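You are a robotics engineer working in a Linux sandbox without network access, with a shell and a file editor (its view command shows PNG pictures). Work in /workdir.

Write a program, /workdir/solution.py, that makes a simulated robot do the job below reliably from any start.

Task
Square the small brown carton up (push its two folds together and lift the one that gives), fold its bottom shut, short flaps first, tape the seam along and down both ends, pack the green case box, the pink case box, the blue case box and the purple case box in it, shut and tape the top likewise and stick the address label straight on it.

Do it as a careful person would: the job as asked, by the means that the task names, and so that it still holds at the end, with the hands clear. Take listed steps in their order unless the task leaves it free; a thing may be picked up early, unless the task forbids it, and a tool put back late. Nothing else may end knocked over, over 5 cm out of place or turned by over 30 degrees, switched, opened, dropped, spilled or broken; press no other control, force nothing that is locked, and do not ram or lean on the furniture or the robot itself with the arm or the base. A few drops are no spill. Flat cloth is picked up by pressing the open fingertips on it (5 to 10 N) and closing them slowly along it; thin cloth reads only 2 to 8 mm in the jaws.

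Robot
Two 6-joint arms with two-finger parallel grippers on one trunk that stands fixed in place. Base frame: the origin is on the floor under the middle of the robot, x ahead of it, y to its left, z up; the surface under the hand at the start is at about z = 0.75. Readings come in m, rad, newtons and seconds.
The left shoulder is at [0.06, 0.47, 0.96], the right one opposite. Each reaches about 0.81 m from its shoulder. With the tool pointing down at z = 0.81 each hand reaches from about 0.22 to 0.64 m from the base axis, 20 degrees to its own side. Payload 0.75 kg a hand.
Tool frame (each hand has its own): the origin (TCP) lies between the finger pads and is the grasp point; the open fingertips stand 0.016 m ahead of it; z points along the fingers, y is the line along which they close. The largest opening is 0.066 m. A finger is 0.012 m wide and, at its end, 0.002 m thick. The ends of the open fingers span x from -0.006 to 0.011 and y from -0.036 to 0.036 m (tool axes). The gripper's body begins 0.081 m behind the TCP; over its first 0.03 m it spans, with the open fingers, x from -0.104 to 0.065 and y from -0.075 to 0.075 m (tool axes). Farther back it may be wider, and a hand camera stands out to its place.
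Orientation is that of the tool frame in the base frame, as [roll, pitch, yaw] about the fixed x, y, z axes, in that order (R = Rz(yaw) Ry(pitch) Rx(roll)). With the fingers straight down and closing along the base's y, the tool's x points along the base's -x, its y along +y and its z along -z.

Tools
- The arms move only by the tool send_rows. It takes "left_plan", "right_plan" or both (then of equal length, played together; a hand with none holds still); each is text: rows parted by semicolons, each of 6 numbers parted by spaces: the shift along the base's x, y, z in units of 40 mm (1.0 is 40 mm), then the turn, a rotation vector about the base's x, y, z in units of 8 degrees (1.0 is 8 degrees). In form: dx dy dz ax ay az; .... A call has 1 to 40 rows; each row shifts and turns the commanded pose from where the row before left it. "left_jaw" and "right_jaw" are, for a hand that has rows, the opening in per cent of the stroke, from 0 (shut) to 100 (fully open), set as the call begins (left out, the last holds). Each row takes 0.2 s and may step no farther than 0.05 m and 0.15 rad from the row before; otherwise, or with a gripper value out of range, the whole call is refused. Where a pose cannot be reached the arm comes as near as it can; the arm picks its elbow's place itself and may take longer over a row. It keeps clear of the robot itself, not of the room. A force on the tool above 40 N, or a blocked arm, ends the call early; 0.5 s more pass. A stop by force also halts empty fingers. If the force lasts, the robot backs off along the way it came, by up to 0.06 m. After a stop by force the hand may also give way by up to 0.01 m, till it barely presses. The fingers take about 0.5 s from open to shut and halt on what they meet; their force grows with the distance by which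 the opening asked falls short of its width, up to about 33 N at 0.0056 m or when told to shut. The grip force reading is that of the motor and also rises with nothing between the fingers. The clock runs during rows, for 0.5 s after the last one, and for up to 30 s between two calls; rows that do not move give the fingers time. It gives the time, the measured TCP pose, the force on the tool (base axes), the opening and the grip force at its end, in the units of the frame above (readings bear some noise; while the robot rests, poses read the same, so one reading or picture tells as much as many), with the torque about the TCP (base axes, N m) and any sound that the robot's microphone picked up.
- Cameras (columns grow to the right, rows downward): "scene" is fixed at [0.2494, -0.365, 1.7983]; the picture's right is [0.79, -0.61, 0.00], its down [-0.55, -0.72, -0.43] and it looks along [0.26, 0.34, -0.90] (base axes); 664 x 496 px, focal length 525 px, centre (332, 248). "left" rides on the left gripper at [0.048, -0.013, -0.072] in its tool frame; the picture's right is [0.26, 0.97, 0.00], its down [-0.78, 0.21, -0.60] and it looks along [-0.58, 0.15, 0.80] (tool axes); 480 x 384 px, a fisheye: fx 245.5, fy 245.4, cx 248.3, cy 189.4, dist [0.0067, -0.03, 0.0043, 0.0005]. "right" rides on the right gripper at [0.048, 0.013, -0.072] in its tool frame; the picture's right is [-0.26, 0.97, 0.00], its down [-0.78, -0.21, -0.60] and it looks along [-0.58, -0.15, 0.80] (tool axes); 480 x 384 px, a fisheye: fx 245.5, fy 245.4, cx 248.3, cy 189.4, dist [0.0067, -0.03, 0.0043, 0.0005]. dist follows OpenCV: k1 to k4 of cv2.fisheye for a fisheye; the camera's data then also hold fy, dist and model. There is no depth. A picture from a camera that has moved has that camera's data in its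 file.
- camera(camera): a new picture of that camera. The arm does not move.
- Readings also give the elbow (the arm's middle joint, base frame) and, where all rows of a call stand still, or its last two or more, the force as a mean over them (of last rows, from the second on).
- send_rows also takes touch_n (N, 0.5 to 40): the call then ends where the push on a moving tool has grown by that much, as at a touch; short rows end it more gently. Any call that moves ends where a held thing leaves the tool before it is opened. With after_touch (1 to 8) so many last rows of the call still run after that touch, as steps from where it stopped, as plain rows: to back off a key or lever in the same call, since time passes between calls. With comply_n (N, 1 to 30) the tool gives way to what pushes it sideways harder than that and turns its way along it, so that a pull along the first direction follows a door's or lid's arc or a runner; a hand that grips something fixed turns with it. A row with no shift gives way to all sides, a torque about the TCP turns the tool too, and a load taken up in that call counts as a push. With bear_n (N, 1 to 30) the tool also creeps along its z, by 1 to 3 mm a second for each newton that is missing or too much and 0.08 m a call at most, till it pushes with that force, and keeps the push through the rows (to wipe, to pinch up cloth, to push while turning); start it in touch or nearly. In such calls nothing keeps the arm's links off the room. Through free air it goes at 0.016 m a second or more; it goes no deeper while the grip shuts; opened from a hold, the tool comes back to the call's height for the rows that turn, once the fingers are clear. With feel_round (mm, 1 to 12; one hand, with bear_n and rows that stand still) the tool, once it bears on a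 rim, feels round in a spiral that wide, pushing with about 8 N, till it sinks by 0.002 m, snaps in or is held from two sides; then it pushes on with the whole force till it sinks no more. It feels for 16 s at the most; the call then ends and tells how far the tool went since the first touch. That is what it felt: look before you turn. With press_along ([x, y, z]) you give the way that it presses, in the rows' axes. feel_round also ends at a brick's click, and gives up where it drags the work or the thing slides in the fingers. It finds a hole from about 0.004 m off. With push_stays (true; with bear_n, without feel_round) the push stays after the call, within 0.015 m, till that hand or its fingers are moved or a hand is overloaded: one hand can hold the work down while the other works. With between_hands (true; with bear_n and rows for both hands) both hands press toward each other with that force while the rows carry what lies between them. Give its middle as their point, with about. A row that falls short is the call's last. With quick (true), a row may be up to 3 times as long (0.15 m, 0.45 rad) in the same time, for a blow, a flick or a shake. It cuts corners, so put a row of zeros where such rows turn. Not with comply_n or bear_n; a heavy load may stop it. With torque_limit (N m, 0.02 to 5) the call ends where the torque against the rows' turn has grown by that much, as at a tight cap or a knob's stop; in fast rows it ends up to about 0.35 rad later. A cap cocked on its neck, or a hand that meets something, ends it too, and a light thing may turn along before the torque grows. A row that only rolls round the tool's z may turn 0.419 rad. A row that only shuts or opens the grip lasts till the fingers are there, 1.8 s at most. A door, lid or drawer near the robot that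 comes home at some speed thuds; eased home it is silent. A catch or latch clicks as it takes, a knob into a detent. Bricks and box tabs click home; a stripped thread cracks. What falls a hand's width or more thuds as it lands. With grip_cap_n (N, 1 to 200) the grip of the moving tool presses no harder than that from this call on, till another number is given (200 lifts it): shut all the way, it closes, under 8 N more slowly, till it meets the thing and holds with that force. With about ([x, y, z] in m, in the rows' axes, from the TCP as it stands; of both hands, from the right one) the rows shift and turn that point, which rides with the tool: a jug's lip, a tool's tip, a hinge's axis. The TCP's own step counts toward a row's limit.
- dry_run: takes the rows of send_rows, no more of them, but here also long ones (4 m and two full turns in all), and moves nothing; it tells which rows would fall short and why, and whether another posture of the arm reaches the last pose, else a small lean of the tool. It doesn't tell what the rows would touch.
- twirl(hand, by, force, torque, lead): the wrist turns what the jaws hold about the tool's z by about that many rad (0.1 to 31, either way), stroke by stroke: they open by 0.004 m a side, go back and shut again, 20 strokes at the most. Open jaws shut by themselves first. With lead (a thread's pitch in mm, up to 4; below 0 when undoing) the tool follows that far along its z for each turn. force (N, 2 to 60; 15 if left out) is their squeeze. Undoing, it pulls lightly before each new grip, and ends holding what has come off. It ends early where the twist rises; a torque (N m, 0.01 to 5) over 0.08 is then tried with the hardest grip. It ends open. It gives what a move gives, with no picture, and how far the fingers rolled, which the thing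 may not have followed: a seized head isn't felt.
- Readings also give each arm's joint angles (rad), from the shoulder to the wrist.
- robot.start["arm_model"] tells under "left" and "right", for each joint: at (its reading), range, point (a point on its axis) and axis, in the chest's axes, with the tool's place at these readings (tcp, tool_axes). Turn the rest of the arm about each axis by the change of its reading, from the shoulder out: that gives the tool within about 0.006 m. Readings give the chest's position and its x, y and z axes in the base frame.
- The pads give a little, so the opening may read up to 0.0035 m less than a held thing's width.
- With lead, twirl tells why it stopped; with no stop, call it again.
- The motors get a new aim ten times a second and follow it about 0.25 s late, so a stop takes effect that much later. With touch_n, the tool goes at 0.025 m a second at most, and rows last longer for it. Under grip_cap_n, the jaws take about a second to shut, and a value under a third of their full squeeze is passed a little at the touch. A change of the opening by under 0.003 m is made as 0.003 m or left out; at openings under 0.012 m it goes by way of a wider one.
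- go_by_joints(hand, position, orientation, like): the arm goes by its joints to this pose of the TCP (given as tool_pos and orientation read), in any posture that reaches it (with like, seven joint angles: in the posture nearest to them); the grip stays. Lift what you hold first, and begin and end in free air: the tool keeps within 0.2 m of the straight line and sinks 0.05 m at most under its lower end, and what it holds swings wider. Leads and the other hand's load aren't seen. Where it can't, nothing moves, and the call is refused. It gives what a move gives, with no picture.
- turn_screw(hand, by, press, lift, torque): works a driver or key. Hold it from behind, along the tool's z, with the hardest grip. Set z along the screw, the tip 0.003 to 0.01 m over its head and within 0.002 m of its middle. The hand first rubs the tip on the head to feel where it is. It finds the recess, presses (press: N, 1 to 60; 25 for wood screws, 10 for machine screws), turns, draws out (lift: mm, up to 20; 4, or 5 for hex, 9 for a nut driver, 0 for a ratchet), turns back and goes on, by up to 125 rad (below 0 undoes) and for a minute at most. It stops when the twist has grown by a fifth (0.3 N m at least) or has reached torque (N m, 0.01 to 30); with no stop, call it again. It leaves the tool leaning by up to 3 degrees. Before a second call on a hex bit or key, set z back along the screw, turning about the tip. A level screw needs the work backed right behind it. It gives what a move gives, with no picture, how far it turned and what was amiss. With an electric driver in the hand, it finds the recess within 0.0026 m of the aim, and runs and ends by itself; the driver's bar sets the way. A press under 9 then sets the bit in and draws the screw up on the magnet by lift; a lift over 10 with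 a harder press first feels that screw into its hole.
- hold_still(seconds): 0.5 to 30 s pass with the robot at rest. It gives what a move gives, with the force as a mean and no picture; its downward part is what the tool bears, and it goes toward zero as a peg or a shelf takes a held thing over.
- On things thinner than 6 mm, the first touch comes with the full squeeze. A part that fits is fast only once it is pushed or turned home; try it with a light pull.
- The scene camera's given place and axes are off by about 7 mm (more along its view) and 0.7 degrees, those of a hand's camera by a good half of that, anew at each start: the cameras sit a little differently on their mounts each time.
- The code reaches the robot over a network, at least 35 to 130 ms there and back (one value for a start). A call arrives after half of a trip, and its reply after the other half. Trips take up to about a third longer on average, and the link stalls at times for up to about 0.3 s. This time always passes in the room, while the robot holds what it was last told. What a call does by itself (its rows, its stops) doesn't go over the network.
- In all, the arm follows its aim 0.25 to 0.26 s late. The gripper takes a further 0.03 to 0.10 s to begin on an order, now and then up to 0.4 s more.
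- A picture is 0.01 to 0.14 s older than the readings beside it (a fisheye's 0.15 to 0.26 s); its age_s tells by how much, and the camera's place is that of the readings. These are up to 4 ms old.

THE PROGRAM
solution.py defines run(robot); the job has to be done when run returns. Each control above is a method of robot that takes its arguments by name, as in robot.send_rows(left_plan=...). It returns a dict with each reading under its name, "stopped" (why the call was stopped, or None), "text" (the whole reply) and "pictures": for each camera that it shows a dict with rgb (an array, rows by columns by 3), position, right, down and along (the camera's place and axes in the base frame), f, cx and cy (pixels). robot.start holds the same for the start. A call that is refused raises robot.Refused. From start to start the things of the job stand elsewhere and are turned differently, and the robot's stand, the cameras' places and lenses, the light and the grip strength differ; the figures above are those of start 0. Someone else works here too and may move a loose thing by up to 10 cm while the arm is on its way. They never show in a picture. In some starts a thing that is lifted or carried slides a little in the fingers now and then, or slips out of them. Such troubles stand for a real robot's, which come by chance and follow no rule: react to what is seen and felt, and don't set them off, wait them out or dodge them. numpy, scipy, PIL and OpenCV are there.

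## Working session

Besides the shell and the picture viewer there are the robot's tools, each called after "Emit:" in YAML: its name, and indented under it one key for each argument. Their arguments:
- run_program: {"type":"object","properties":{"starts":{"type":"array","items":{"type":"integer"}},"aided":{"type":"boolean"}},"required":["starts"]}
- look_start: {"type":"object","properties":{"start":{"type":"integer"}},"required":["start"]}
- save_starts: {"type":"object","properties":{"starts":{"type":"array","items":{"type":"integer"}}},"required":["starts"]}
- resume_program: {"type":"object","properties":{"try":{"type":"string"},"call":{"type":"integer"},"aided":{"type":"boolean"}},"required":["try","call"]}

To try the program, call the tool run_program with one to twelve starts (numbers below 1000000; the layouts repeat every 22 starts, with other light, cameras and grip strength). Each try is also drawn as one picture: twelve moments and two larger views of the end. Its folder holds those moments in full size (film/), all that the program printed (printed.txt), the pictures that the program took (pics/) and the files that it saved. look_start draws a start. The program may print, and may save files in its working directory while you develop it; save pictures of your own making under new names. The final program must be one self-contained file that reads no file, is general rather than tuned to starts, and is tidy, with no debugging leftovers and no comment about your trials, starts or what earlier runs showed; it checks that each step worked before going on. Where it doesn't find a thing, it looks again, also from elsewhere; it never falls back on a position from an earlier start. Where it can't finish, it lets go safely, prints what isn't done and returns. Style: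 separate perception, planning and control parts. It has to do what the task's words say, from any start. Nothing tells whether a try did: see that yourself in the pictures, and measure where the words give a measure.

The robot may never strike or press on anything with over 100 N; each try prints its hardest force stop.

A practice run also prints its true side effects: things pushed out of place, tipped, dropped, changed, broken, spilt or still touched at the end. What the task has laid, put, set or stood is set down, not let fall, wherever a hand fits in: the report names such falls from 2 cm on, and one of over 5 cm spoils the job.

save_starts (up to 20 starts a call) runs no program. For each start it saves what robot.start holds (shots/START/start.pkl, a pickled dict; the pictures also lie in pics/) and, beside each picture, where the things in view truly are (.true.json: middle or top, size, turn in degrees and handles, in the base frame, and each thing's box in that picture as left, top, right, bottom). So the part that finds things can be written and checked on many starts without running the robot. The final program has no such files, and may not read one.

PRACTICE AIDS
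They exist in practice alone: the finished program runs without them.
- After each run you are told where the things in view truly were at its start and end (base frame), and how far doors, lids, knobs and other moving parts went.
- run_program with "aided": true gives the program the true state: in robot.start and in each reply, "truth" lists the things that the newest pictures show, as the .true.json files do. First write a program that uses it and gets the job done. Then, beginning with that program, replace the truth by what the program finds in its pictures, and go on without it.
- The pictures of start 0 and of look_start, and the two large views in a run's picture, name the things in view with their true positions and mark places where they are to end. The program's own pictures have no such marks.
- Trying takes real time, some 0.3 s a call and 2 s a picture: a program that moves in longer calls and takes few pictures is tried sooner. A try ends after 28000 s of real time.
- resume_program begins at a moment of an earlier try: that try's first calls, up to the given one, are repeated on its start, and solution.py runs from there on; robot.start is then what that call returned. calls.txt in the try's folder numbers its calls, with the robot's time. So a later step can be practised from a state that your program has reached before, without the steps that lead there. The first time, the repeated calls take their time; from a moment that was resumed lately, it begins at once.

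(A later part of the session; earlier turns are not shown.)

```bash
cd /workdir && wc -l final/*.py && cat build.py
```

```text
   152 final/a_geometry.py
   362 final/b_vision.py
   324 final/c_things.py
   215 final/d_planning.py
   261 final/e_control.py
   108 final/f_looking.py
   325 final/g_boxes.py
   239 final/h_erecting.py
   123 final/i_folding.py
   221 final/j_taping.py
    83 final/k_label.py
   101 final/y_job.py
  2514 total
#!/usr/bin/env python3
"""build.py [final] | [from=RUNNO:step] [until=step] [trace=a,b] [truths=1] [looks=1] [extra=file]"""
import sys,glob,pickle,re
src=''.join(open(f).read() for f in sorted(glob.glob('/workdir/final/[a-y]_*.py')))
if sys.argv[1:]!=['final']:
    D=dict(a.split('=') for a in sys.argv[1:])
    for k in D:
        if D[k].isdigit(): D[k]=int(D[k])
    if 'trace' in D: D['trace']=D['trace'].split(',')
    if 'from' in D:
        no,step=D.pop('from').split(':'); d=glob.glob('/workdir/runs/%s*'%(no if '_' in no else no.zfill(3)))
        d=[x for x in d if x.endswith(no)] if '_' in no else d; assert len(d)==1,d
        D['resume']=d[0]+'/ck_%s.pkl'%step
        print('resume',d[0].split('/')[-1],re.search(r'== %s #(\d+)'%step,open((glob.glob(d[0]+'/log.txt')+[d[0]+'/printed.txt'])[0]).read()).group(1))
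    src+='\nDEV=%r\n'%D+open('/workdir/tools/dev.py').read()
    if 'extra' in D: src+=open(D['extra']).read()
open('/workdir/solution.py','w').write(src)
```

```bash
cd /workdir && cat final/a_geometry.py final/b_vision.py
```

```text
"""Squares up a flat carton, tapes its bottom, packs four boxes, tapes its top and labels it.

Parts: geometry and the arm's model; perception (edge models fitted to pictures);
planning (hand poses and free ways); control (moves, presses); the steps of the job.
Lengths are in metres, angles in degrees unless they are joint angles or rotation vectors.
"""
import collections
import contextlib
import copy
import functools
import heapq
import itertools
import math
import re

import cv2
import numpy as np
from scipy.linalg import block_diag
from scipy.spatial.distance import cdist
from scipy.spatial.transform import Rotation

# ======================================================================================
# Geometry
# ======================================================================================

X, Y, Z = np.eye(3)
TABLE = 0.75
HANDS = ('left', 'right')
SIDE = {'left': 1, 'right': -1}
OTHER = {'left': 'right', 'right': 'left'}


class Trouble(Exception):
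    """A step could not be done."""


def sin(a):
    return math.sin(math.radians(a))


def cos(a):
    return math.cos(math.radians(a))


def norm(v):
    return float(np.linalg.norm(v))


def unit(v):
    return np.asarray(v, float) / norm(v)


def level(v):
    return unit([v[0], v[1], 0.0])


def heading(v):
    return math.degrees(math.atan2(v[1], v[0]))


def wrap(a, period=360.0):
    return (a + period / 2) % period - period / 2


def rx(a):
    return np.array([[1, 0, 0], [0, cos(a), -sin(a)], [0, sin(a), cos(a)]])


def ry(a):
    return np.array([[cos(a), 0, sin(a)], [0, 1, 0], [-sin(a), 0, cos(a)]])


def rz(a):
    return np.array([[cos(a), -sin(a), 0], [sin(a), cos(a), 0], [0, 0, 1]])


def turn(vector):
    return cv2.Rodrigues(np.asarray(vector, float))[0]


def rotvec(R):
    return Rotation.from_matrix(R).as_rotvec()


def frame(z, y):
    """Axes with the given z, and y as near to the given one as can be."""
    z = unit(z)
    y = unit(y - z * np.dot(y, z))
    return np.column_stack([np.cross(y, z), y, z])


# ---- The arms: six joints each, the last three meeting in the wrist ---------------------

UPPER_ARM = np.array([0.06, 0.0, 0.30])
FOREARM = 0.30
WRIST_TO_TCP = 0.20
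LINK_TO_TOOL = np.array([[0, 0, 1], [0, 1, 0], [-1, 0, 0.0]])
JOINT_MIN = np.array([-3.054, -1.815, 0.035, -3.054, -1.832, -3.054])
JOINT_MAX = np.array([3.054, 1.221, 3.106, 3.054, 2.199, 3.054])


def shoulder(hand):
    return np.array([0.06, 0.47 * SIDE[hand], 0.96])


def chain(hand, q):
    """The tool's pose, and a point on each joint's axis with that axis."""
    way = -SIDE[hand]
    a = np.degrees(q)
    R1 = rz(way * a[0])
    elbow = shoulder(hand) + R1 @ ry(a[1]) @ UPPER_ARM
    R3 = R1 @ ry(a[1] + a[2] - 90)
    wrist = elbow + R3[:, 0] * FOREARM
    R4 = R3 @ rx(way * a[3])
    R6 = R4 @ ry(a[4]) @ rx(way * a[5])
    points = np.array([shoulder(hand), shoulder(hand), elbow, wrist, wrist, wrist])
    axes = np.array([way * Z, R1[:, 1], R1[:, 1], way * R3[:, 0], R4[:, 1], way * R6[:, 0]])
    return (wrist + R6[:, 0] * WRIST_TO_TCP, R6 @ LINK_TO_TOOL), points, axes


def fk(hand, q):
    return chain(hand, q)[0]


def stretch(hand, pose):
    """How far the wrist is from the shoulder."""
    return norm(pose[0] - WRIST_TO_TCP * pose[1][:, 2] - shoulder(hand))


def ik(hand, pose):
    """All joint angles within range that give the pose, elbow up."""
    p, R = pose
    way = -SIDE[hand]
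    w = p - WRIST_TO_TCP * R[:, 2] - shoulder(hand)
    out, far, upper = math.hypot(w[0], w[1]), norm(w), norm(UPPER_ARM)
    if not 0.05 < far < upper + FOREARM:
        return []
    rise = math.atan2(w[2], out) + math.acos((upper ** 2 + far ** 2 - FOREARM ** 2) / (2 * upper * far))
    q2 = math.pi / 2 - rise - math.atan2(UPPER_ARM[0], UPPER_ARM[2])
    dip = math.atan2(upper * math.sin(rise) - w[2], out - upper * math.cos(rise))
    M = (rz(heading(w)) @ ry(math.degrees(dip))).T @ R @ LINK_TO_TOOL.T
    found = []
    for g in (1, -1):
        q = np.array([way * math.radians(heading(w)), q2, dip + math.pi / 2 - q2,
                      way * math.atan2(g * M[1, 0], -g * M[2, 0]),
                      g * math.acos(np.clip(M[0, 0], -1, 1)),
                      way * math.atan2(g * M[0, 1], g * M[0, 2])])
        if (q >= JOINT_MIN).all() and (q <= JOINT_MAX).all():
            found.append(q)
    return found


# ======================================================================================
# Perception: pictures, and edge models fitted to them
# ======================================================================================

# Hues as (log red/green, log blue/green) under white light.
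HUES = {'card': (0.20, -0.275), 'tape': (0.40, -0.80), 'red': (0.95, -0.06), 'green': (-0.65, -0.39),
        'pink': (0.37, 0.21), 'blue': (-0.36, 0.64), 'purple': (0.40, 0.73)}


def ramp(x, low, high):
    return np.clip((x - low) / (high - low), 0, 1)


class View:
    """A picture with its lens and the camera's pose; `fix` (a turn and a shift) corrects that pose."""

    def __init__(self, picture, pose, white=None):
        self.rgb = np.asarray(picture['rgb'])
        self.given, self.fix = pose, np.zeros(6)
        self.focal = np.array([picture['f'], picture.get('fy', picture['f'])])
        self.middle = np.array([picture['cx'], picture['cy']]) - 0.5
        self.lens = np.array(picture['dist'], float) if picture.get('model') == 'fisheye' else None
        self.colour = cv2.GaussianBlur(self.rgb.astype(np.float32), (0, 0), 0.7) + 4
        self.white, bright = self._white(white)
        self.hue = np.log(self.colour[..., ::2] / self.colour[..., 1:2]) - self.white
        self.light = self.colour.mean(2) / bright
        self.maps = {}

    def _white(self, white):
        """The hue of white (found among the lightest pixels unless it is given), and its brightness."""
        c = self.colour[::4, ::4].reshape(-1, 3)
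        c = c[c.max(1) < 257]
        hue, dimmest = np.log(c[:, ::2] / c[:, 1:2]), c.min(1)
        if white is None:
            white = np.median(hue[dimmest >= np.percentile(dimmest, 94)], 0)
        grey = (np.linalg.norm(hue - white, axis=1) < 0.1) & (dimmest > 0.5 * np.percentile(dimmest, 97))
        return white, np.percentile(c[grey].mean(1), 75) if grey.sum() > 50 else 190.0

    def like(self, stuff):
        """For each pixel, from 0 to 1, how much it looks like that stuff."""
        if stuff not in self.maps:
            grey = 1 - ramp(np.linalg.norm(self.hue, axis=2), 0.16, 0.28)
            if stuff == 'dark':
                m = np.maximum(grey * (1 - ramp(self.light, 0.38, 0.50)), 1 - ramp(self.light, 0.10, 0.16))
            elif stuff == 'slate':
                m = grey * (1 - ramp(self.light, 0.55, 0.72))
            elif stuff == 'white':
                m = grey * ramp(self.light, 0.60, 0.85)
            else:
                size = norm(HUES[stuff])
                a, b = unit(HUES[stuff])
                along = self.hue[..., 0] * a + self.hue[..., 1] * b
                across = np.abs(self.hue[..., 0] * b - self.hue[..., 1] * a) / np.maximum(along, 0.1)
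                least = 0.62 if stuff == 'tape' else 0.45
                m = (ramp(along / size, least, least + 0.25) * (1 - ramp(across, 0.26, 0.42))
                     * ramp(self.light, 0.10, 0.18))
            self.maps[stuff] = m.astype(np.float32)
        return self.maps[stuff]

    def discount(self, mask):
        """Takes those pixels as telling nothing about card."""
        self.maps.update(card=self.like('card') * (1 - mask) + mask / 2, dark=np.maximum(self.like('dark'), mask))

    def pose(self, fix=None):
        fix = self.fix if fix is None else fix
        return self.given[0] + fix[3:], turn(fix[:3]) @ self.given[1]

    def _bend(self, angle):
        k, a2 = self.lens, angle * angle
        return 1 + a2 * (k[0] + a2 * (k[1] + a2 * (k[2] + a2 * k[3])))

    def project(self, points, fix=None):
        place, axes = self.pose(fix)
        P = (np.asarray(points, float) - place) @ axes
        if self.lens is None:
            return P[..., :2] / np.maximum(P[..., 2:], 1e-6) * self.focal + self.middle
        r = np.maximum(np.hypot(P[..., 0], P[..., 1]), 1e-9)
        angle = np.minimum(np.arctan2(r, P[..., 2]), 1.7)
        return P[..., :2] * (angle * self._bend(angle) / r)[..., None] * self.focal + self.middle

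    def rays(self, pixels, fix=None):
        m = (np.asarray(pixels, float) - self.middle) / self.focal
        r = np.maximum(np.hypot(m[..., 0], m[..., 1]), 1e-9)
        angle = np.arctan(r) if self.lens is None else r
        if self.lens is not None:
            for _ in range(8):
                angle = np.minimum(r / self._bend(angle), 1.7)
        d = np.concatenate([m * (np.sin(angle) / r)[..., None], np.cos(angle)[..., None]], -1)
        return d @ self.pose(fix)[1].T

    def on_level(self, pixels, height):
        place, d = self.pose()[0], self.rays(pixels)
        return place + d * ((height - place[2]) / np.minimum(d[..., 2], -1e-3))[..., None]

    def shows(self, pixels, margin=4):
        rows, columns = self.light.shape
        inside = ((pixels > margin) & (pixels < [columns - 1 - margin, rows - 1 - margin])).all(-1)
        if self.lens is None:
            return inside
        return inside & (np.linalg.norm(pixels - self.middle, axis=-1) < 0.98 * self.focal[0])

    @staticmethod
    def read(image, pixels):
        """The image's values at the pixels, between them where need be."""
        flat = np.asarray(pixels, np.float32).reshape(-1, 2)
        grid = np.resize(flat, (len(flat) // 1024 + 1, 1024, 2))
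        values = cv2.remap(image, grid, None, cv2.INTER_LINEAR).reshape((-1,) + image.shape[2:])
        return values[:len(flat)].reshape(np.shape(pixels)[:-1] + image.shape[2:])


class Shape:
    """Flat panels, each a corner and two sides at right angles, with its stuff and thickness."""

    def __init__(self, panels, stuff, thick):
        self.panels, self.stuff, self.thick = np.asarray(panels, float), list(stuff), np.asarray(thick, float)
        normals = np.cross(self.panels[:, 1], self.panels[:, 2])
        self.normals = normals / np.linalg.norm(normals, axis=1, keepdims=True)

    @classmethod
    def joined(cls, shapes):
        return cls(np.concatenate([s.panels for s in shapes]), sum((s.stuff for s in shapes), []),
                   np.concatenate([s.thick for s in shapes]))

    @classmethod
    def block(cls, middle, size, stuff='', axes=np.eye(3)):
        sides = axes.T * np.array(size)[:, None]
        corner = np.array(middle) - sides.sum(0) / 2
        return cls([(corner + sides[k] * end, sides[k - 1], sides[k - 2]) for k in range(3) for end in (0, 1)],
                   [stuff] * 6, [0] * 6)

    @classmethod
    def drum(cls, middle, radius, height, stuff, sides=14):
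        """A cylinder about z, as a prism whose ends are each a fan of strips."""
        panels, half, radius = [], math.pi / sides * radius, radius * 0.993
        for k in range(sides):
            out, round_ = rz(360 * k / sides)[:, :2].T
            corner = np.array(middle) + out * radius - round_ * half - Z * height / 2
            panels.append((corner, 2 * half * round_, height * Z))
            if k < sides / 2:
                panels += [(corner + end * height * Z, 2 * half * round_, -2 * radius * out) for end in (0, 1)]
        return cls(panels, [stuff] * len(panels), [0] * len(panels))

    def placed(self, place, axes):
        panels = self.panels @ axes.T
        panels[:, 0] += place
        return Shape(panels, self.stuff, self.thick)

    def points(self, panel, where):
        p = self.panels[panel]
        return p[:, 0] + p[:, 1] * where[:, :1] + p[:, 2] * where[:, 1:]

    def cast(self, origin, rays):
        """For each ray the distance to the first panel that it meets, and which that is (-1: none)."""
        corner = self.panels[:, 0] - origin
        slope = rays @ self.normals.T
        far = (corner * self.normals).sum(1) / np.where(np.abs(slope) < 1e-9, 1e-9, slope)
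        hit = far > 0
        for side in (self.panels[:, 1], self.panels[:, 2]):
            share = (far * (rays @ side.T) - (corner * side).sum(1)) / (side * side).sum(1)
            hit &= (share >= 0) & (share <= 1)
        far = np.where(hit, far, np.inf)
        return far.min(1), np.where(hit.any(1), far.argmin(1), -1)

    def distance(self, points):
        """How far each point is from the nearest panel."""
        corner, square = self.panels[:, 0], 0.0
        for side in (self.panels[:, 1], self.panels[:, 2]):
            length = np.linalg.norm(side, axis=1)
            along = (points @ side.T - (corner * side).sum(1)) / length
            square = square + (along - np.clip(along, 0, length)) ** 2
        square = square + (points @ self.normals.T - (corner * self.normals).sum(1)) ** 2
        return (np.sqrt(square) - self.thick / 2).min(-1)

    def rims(self, spacing):
        """Points along the panels' edges: panel, place on it, and the edge's direction there."""
        lengths = np.linalg.norm(self.panels[:, 1:], axis=2).ravel()
        counts = np.maximum(1, np.round(lengths / spacing)).astype(int)
        side = np.repeat(np.arange(len(counts)), counts)
        share = (np.arange(len(side)) - np.repeat(np.cumsum(counts) - counts, counts) + 0.5) / counts[side]
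        side, share, end = np.tile(side, 2), np.tile(share, 2), np.repeat([0.0, 1.0], len(side))
        where = np.where(side[:, None] % 2, np.column_stack([end, share]), np.column_stack([share, end]))
        return side // 2, where, self.panels[side // 2, 1 + side % 2] / lengths[side, None]


class Edges:
    """The edges of a shape that a view should show, with the stuff on either side of them."""

    def __init__(self, view, shape, fix, spacing=0.008):
        place = view.pose(fix)[0]
        panel, where, along = shape.rims(spacing)
        points = shape.points(panel, where)
        far = np.linalg.norm(points - place, axis=1)
        keep = np.flatnonzero(view.shows(view.project(points, fix)))
        keep = keep[shape.cast(place, (points[keep] - place) / far[keep, None])[0] > far[keep] - 0.002]
        keep = keep[np.unique(np.round(points[keep] * 2000), axis=0, return_index=True)[1]]
        panel, where, points = panel[keep], where[keep], points[keep]
        pixels = view.project(points, fix)
        tangent = view.project(points + 0.001 * along[keep], fix) - pixels
        across = tangent[:, ::-1] * [1, -1] / np.maximum(np.linalg.norm(tangent, axis=1, keepdims=True), 1e-9)
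        rays = [view.rays(pixels + s * across, fix) for s in (-0.7, 0.7)]
        (far_a, a), (far_b, b) = [shape.cast(place, r) for r in rays]
        stuff = np.array(shape.stuff + [''])
        bent = np.abs((shape.normals[a] * shape.normals[b]).sum(1)) < 0.85
        apart = np.abs(np.minimum(far_a, 9) - np.minimum(far_b, 9)) > 0.015
        differ = stuff[a] != stuff[b]
        broad = [stuff[shape.cast(place, view.rays(pixels + s * across, fix))[1]] == stuff[side] for s, side in ((-3, a), (3, b))]
        keep = (differ | ((a != b) & (bent | apart))) & broad[0] & broad[1]
        outward = (rays[1] - rays[0]) * ((b < 0) * 1.0 - (a < 0))[:, None]
        lift = np.sign((outward * shape.normals[panel]).sum(1)) * shape.thick[panel] / 2
        self.view, self.panel, self.where, self.across = view, panel[keep], where[keep], across[keep]
        self.lift, self.sides, self.outline = lift[keep], (stuff[a][keep], stuff[b][keep]), differ[keep]

    def points(self, shape, first=0, chosen=slice(None)):
        """The edge points on that shape, whose panels are counted from `first` on."""
        panel = self.panel[chosen] - first
        return shape.points(panel, self.where[chosen]) + shape.normals[panel] * self.lift[chosen, None]

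    def search(self, pixels, reach):
        """Across each edge: how far off the picture's edge is, how clear it is, and whether an arm hides it."""
        view, steps = self.view, np.arange(-reach - 3, reach + 4)
        spots = pixels[:, None] + steps[None, :, None] * self.across[:, None]
        colour = np.log(view.read(view.colour, spots) + 10)
        change = np.linalg.norm(colour[:, 4:-2] - colour[:, 2:-4], axis=2)
        before, after = slice(1, -5), slice(5, -1)
        agrees = np.zeros(change.shape)
        for stuff in (set(self.sides[0]) | set(self.sides[1])) - {''}:
            like = view.read(view.like(stuff), spots)
            a, b = (self.sides[0] == stuff)[:, None], (self.sides[1] == stuff)[:, None]
            step = (like[:, before] - like[:, after]) * (a * 1.0 - b)
            agrees = np.maximum(agrees, np.where(a & b, like[:, before] * like[:, after], step))
        dark = view.read(view.like('dark'), spots)
        a, b = [~np.isin(side, ('dark', 'slate'))[:, None] for side in self.sides]
        hidden = np.maximum(dark[:, before] * a, dark[:, after] * b)
        score = agrees * (1 - hidden) * change / (change + 0.15) * np.exp(-0.4 * (steps[3:-3] / reach) ** 2)
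        row, best = np.arange(len(score)), score.argmax(1)
        for _ in range(3):
            best = np.clip(best, 1, score.shape[1] - 2)
            left, peak, right = [change[row, best + k] for k in (-1, 0, 1)]
            off = best - reach + np.clip(0.5 * (right - left) / np.maximum(2 * peak - left - right, 1e-6), -0.6, 0.6)
            best = best + np.argmax([left, peak, right], 0) - 1
        return off, ramp(score.max(1), 0.12, 0.35), hidden[:, reach] > 0.5


class Fit:
    """The numbers of some models and a view's fix, fitted to the edges in that view.

    `models` maps names to (build, numbers, indices of the free numbers). The unknowns are the fix and then each
    model's free numbers; `mean` and `covariance` tell what is known of them before, and `state` starts there."""

    def __init__(self, view, models, mean, covariance, reaches, start=None):
        self.view, self.models, self.mean, self.prior = view, models, mean, np.linalg.inv(covariance)
        self.state, self.nudge = (mean if start is None else start).copy(), 0.02 * np.sqrt(np.diag(covariance))
        ends = 6 + np.cumsum([len(free) for _, _, free in models.values()])
        self.slots = {name: np.arange(end - len(models[name][2]), end) for name, end in zip(models, ends)}
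        self.covariance, self.agreed, self.shown = covariance, dict.fromkeys(models, 0), dict.fromkeys(models, 0)
        for reach in reaches:
            self._improve(reach)

    def numbers(self, name, state=None):
        _, numbers, free = self.models[name]
        numbers = np.array(numbers, float)
        numbers[free] = (self.state if state is None else state)[self.slots[name]]
        return numbers

    def match(self, name):
        """The share of the thing's outline, as far as no arm hides it, that lies on an edge in the picture."""
        return self.agreed[name] / max(1, self.shown[name])

    def _improve(self, reach):
        view, fix = self.view, self.state[:6]
        shapes = {name: build(self.numbers(name)) for name, (build, _, _) in self.models.items()}
        whole = Shape.joined(list(shapes.values()))
        edges = Edges(view, whole, fix)
        if not len(edges.panel):
            return
        points = edges.points(whole)
        pixels = view.project(points, fix)
        off, clear, hidden = edges.search(pixels, reach)
        slope, nudges, own, first = np.zeros((len(off), len(self.state))), np.diag(self.nudge), {}, 0
        for j in range(6):
            slope[:, j] = ((view.project(points, fix + nudges[j, :6]) - pixels) * edges.across).sum(1)
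        for name, shape in shapes.items():
            mine = own[name] = (edges.panel >= first) & (edges.panel < first + len(shape.panels))
            for j in self.slots[name] if mine.any() else ():
                moved = edges.points(self.models[name][0](self.numbers(name, self.state + nudges[j])), first, mine)
                slope[mine, j] = ((view.project(moved, fix) - pixels[mine]) * edges.across[mine]).sum(1)
            first += len(shape.panels)
        slope /= self.nudge
        step, left = np.zeros(len(self.state)), off
        for width in np.array([0.6, 0.4, 0.28, 0.2, 0.2]) * max(reach, 4):
            weight = clear * np.where(edges.outline, 1, 0.35) / (1 + (left / width) ** 2) ** 2 / max(1.5, width) ** 2
            self.covariance = np.linalg.inv(slope.T @ (slope * weight[:, None]) + self.prior)
            step = self.covariance @ (slope.T @ (weight * off) + self.prior @ (self.mean - self.state))
            left = off - slope @ step
        self.state += step
        good = (np.abs(left) < 1.6) & (clear > 0.3)
        for name, mine in own.items():
            self.agreed[name] = int((good & mine & edges.outline).sum())
            self.shown[name] = int(((good | ~hidden) & mine & edges.outline).sum())


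def patches(view, stuff, height, radius, count, core=None):
    """The places on a level over the work table where that stuff makes a patch, maybe round a core of another."""
    cell = 0.005
    grid = np.stack(np.broadcast_arrays(*np.ix_(np.arange(0.1, 0.9, cell), np.arange(-0.9, 0.7, cell)), height), -1)
    pixels = view.project(grid)
    usable = view.shows(pixels) & (grid[..., 0] > 0.25)

    def spread(what, share):
        return cv2.GaussianBlur(view.read(view.like(what), pixels) * usable, (0, 0), share * radius / cell)

    score = spread(stuff, 0.55) - spread(stuff, 1.3)
    score *= (spread(core, 0.2) if core else 1) * (np.abs(grid[..., 0] - 0.53) < 0.25)
    found = []
    while len(found) < count and score.max() > 0.02:
        found.append(grid.reshape(-1, 3)[score.argmax()])
        score[np.linalg.norm(grid - found[-1], axis=2) < radius] = 0
    return found


def table_rim(view):
    """The pixels of the wooden rim along the table's front, which has the card's hue."""
    xs, ys, tried = np.arange(0.15, 0.40, 0.002), np.arange(-0.7, 0.5, 0.01), []
    for slope in np.arange(-0.04, 0.041, 0.005):
        pixels = view.project(np.stack(np.broadcast_arrays(xs[:, None] + slope * ys, ys, TABLE), -1))
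        usable = view.shows(pixels) * (1 - view.read(view.like('dark'), pixels))
        share = (view.read(view.like('card'), pixels) * usable).sum(1) / np.maximum(usable.sum(1), 25)
        rise = share[4:] - share[:-4]
        outer = rise[:-25].argmax()
        inner = outer + 5 + rise[outer + 5:outer + 25].argmin()
        tried.append((rise[outer] - rise[inner], slope, xs[outer + 2], xs[inner + 2]))
    _, slope, outer, inner = max(tried)
    x, y, _ = view.on_level(np.indices(view.light.shape)[::-1].transpose(1, 2, 0), TABLE).transpose(2, 0, 1)
    return cv2.dilate(((x - slope * y > outer) & (x - slope * y < inner)).astype(np.float32), np.ones((3, 3)))


def slide_to_fit(view, shape, middle, shift, swing):
    """The level shift and the turn about `middle` that lay the shape's outline best on the picture."""
    edges, stuff = Edges(view, shape, view.fix, 0.014), shape.stuff[0]
    way = ((edges.sides[0] == stuff) & (edges.sides[1] == '')) * 1.0 - ((edges.sides[1] == stuff) & (edges.sides[0] == ''))
    if np.count_nonzero(way) < 6:
        return np.zeros(3)
    points = edges.points(shape)[way != 0]
    distance = norm(middle - view.pose()[0])
    step = min(0.008, max(0.03 * distance, shift / 12))
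    blur = 0.6 * step * view.focal[0] / distance
    image = cv2.GaussianBlur(view.like(stuff), (0, 0), blur)
    pixels, far = view.project(points), np.linalg.norm(points - view.pose()[0], axis=1, keepdims=True)
    out = (view.rays(pixels + 1.2 * blur * (edges.across * way[:, None])[way != 0]) - view.rays(pixels)) * far
    line = np.arange(-round(shift / step), round(shift / step) + 1) * step
    shifts = np.array([(a, b, 0) for a in line for b in line if math.hypot(a, b) <= shift + step / 2])
    turns = round(math.radians(swing) * np.linalg.norm((points - middle)[:, :2], axis=1).max() / step / 1.4)
    best, result = -1.0, np.zeros(3)
    for angle in np.arange(-turns, turns + 1) * swing / max(turns, 1):
        inner, outer = [view.read(image, view.project(middle + (points - middle + s * out) @ rz(angle).T + shifts[:, None]))
                        for s in (-1, 1)]
        score = (inner - outer).mean(1) - 0.15 * np.linalg.norm(shifts, axis=1)
        if score.max() > best:
            best, result = score.max(), np.array([*shifts[score.argmax()][:2], angle])
    return result
```

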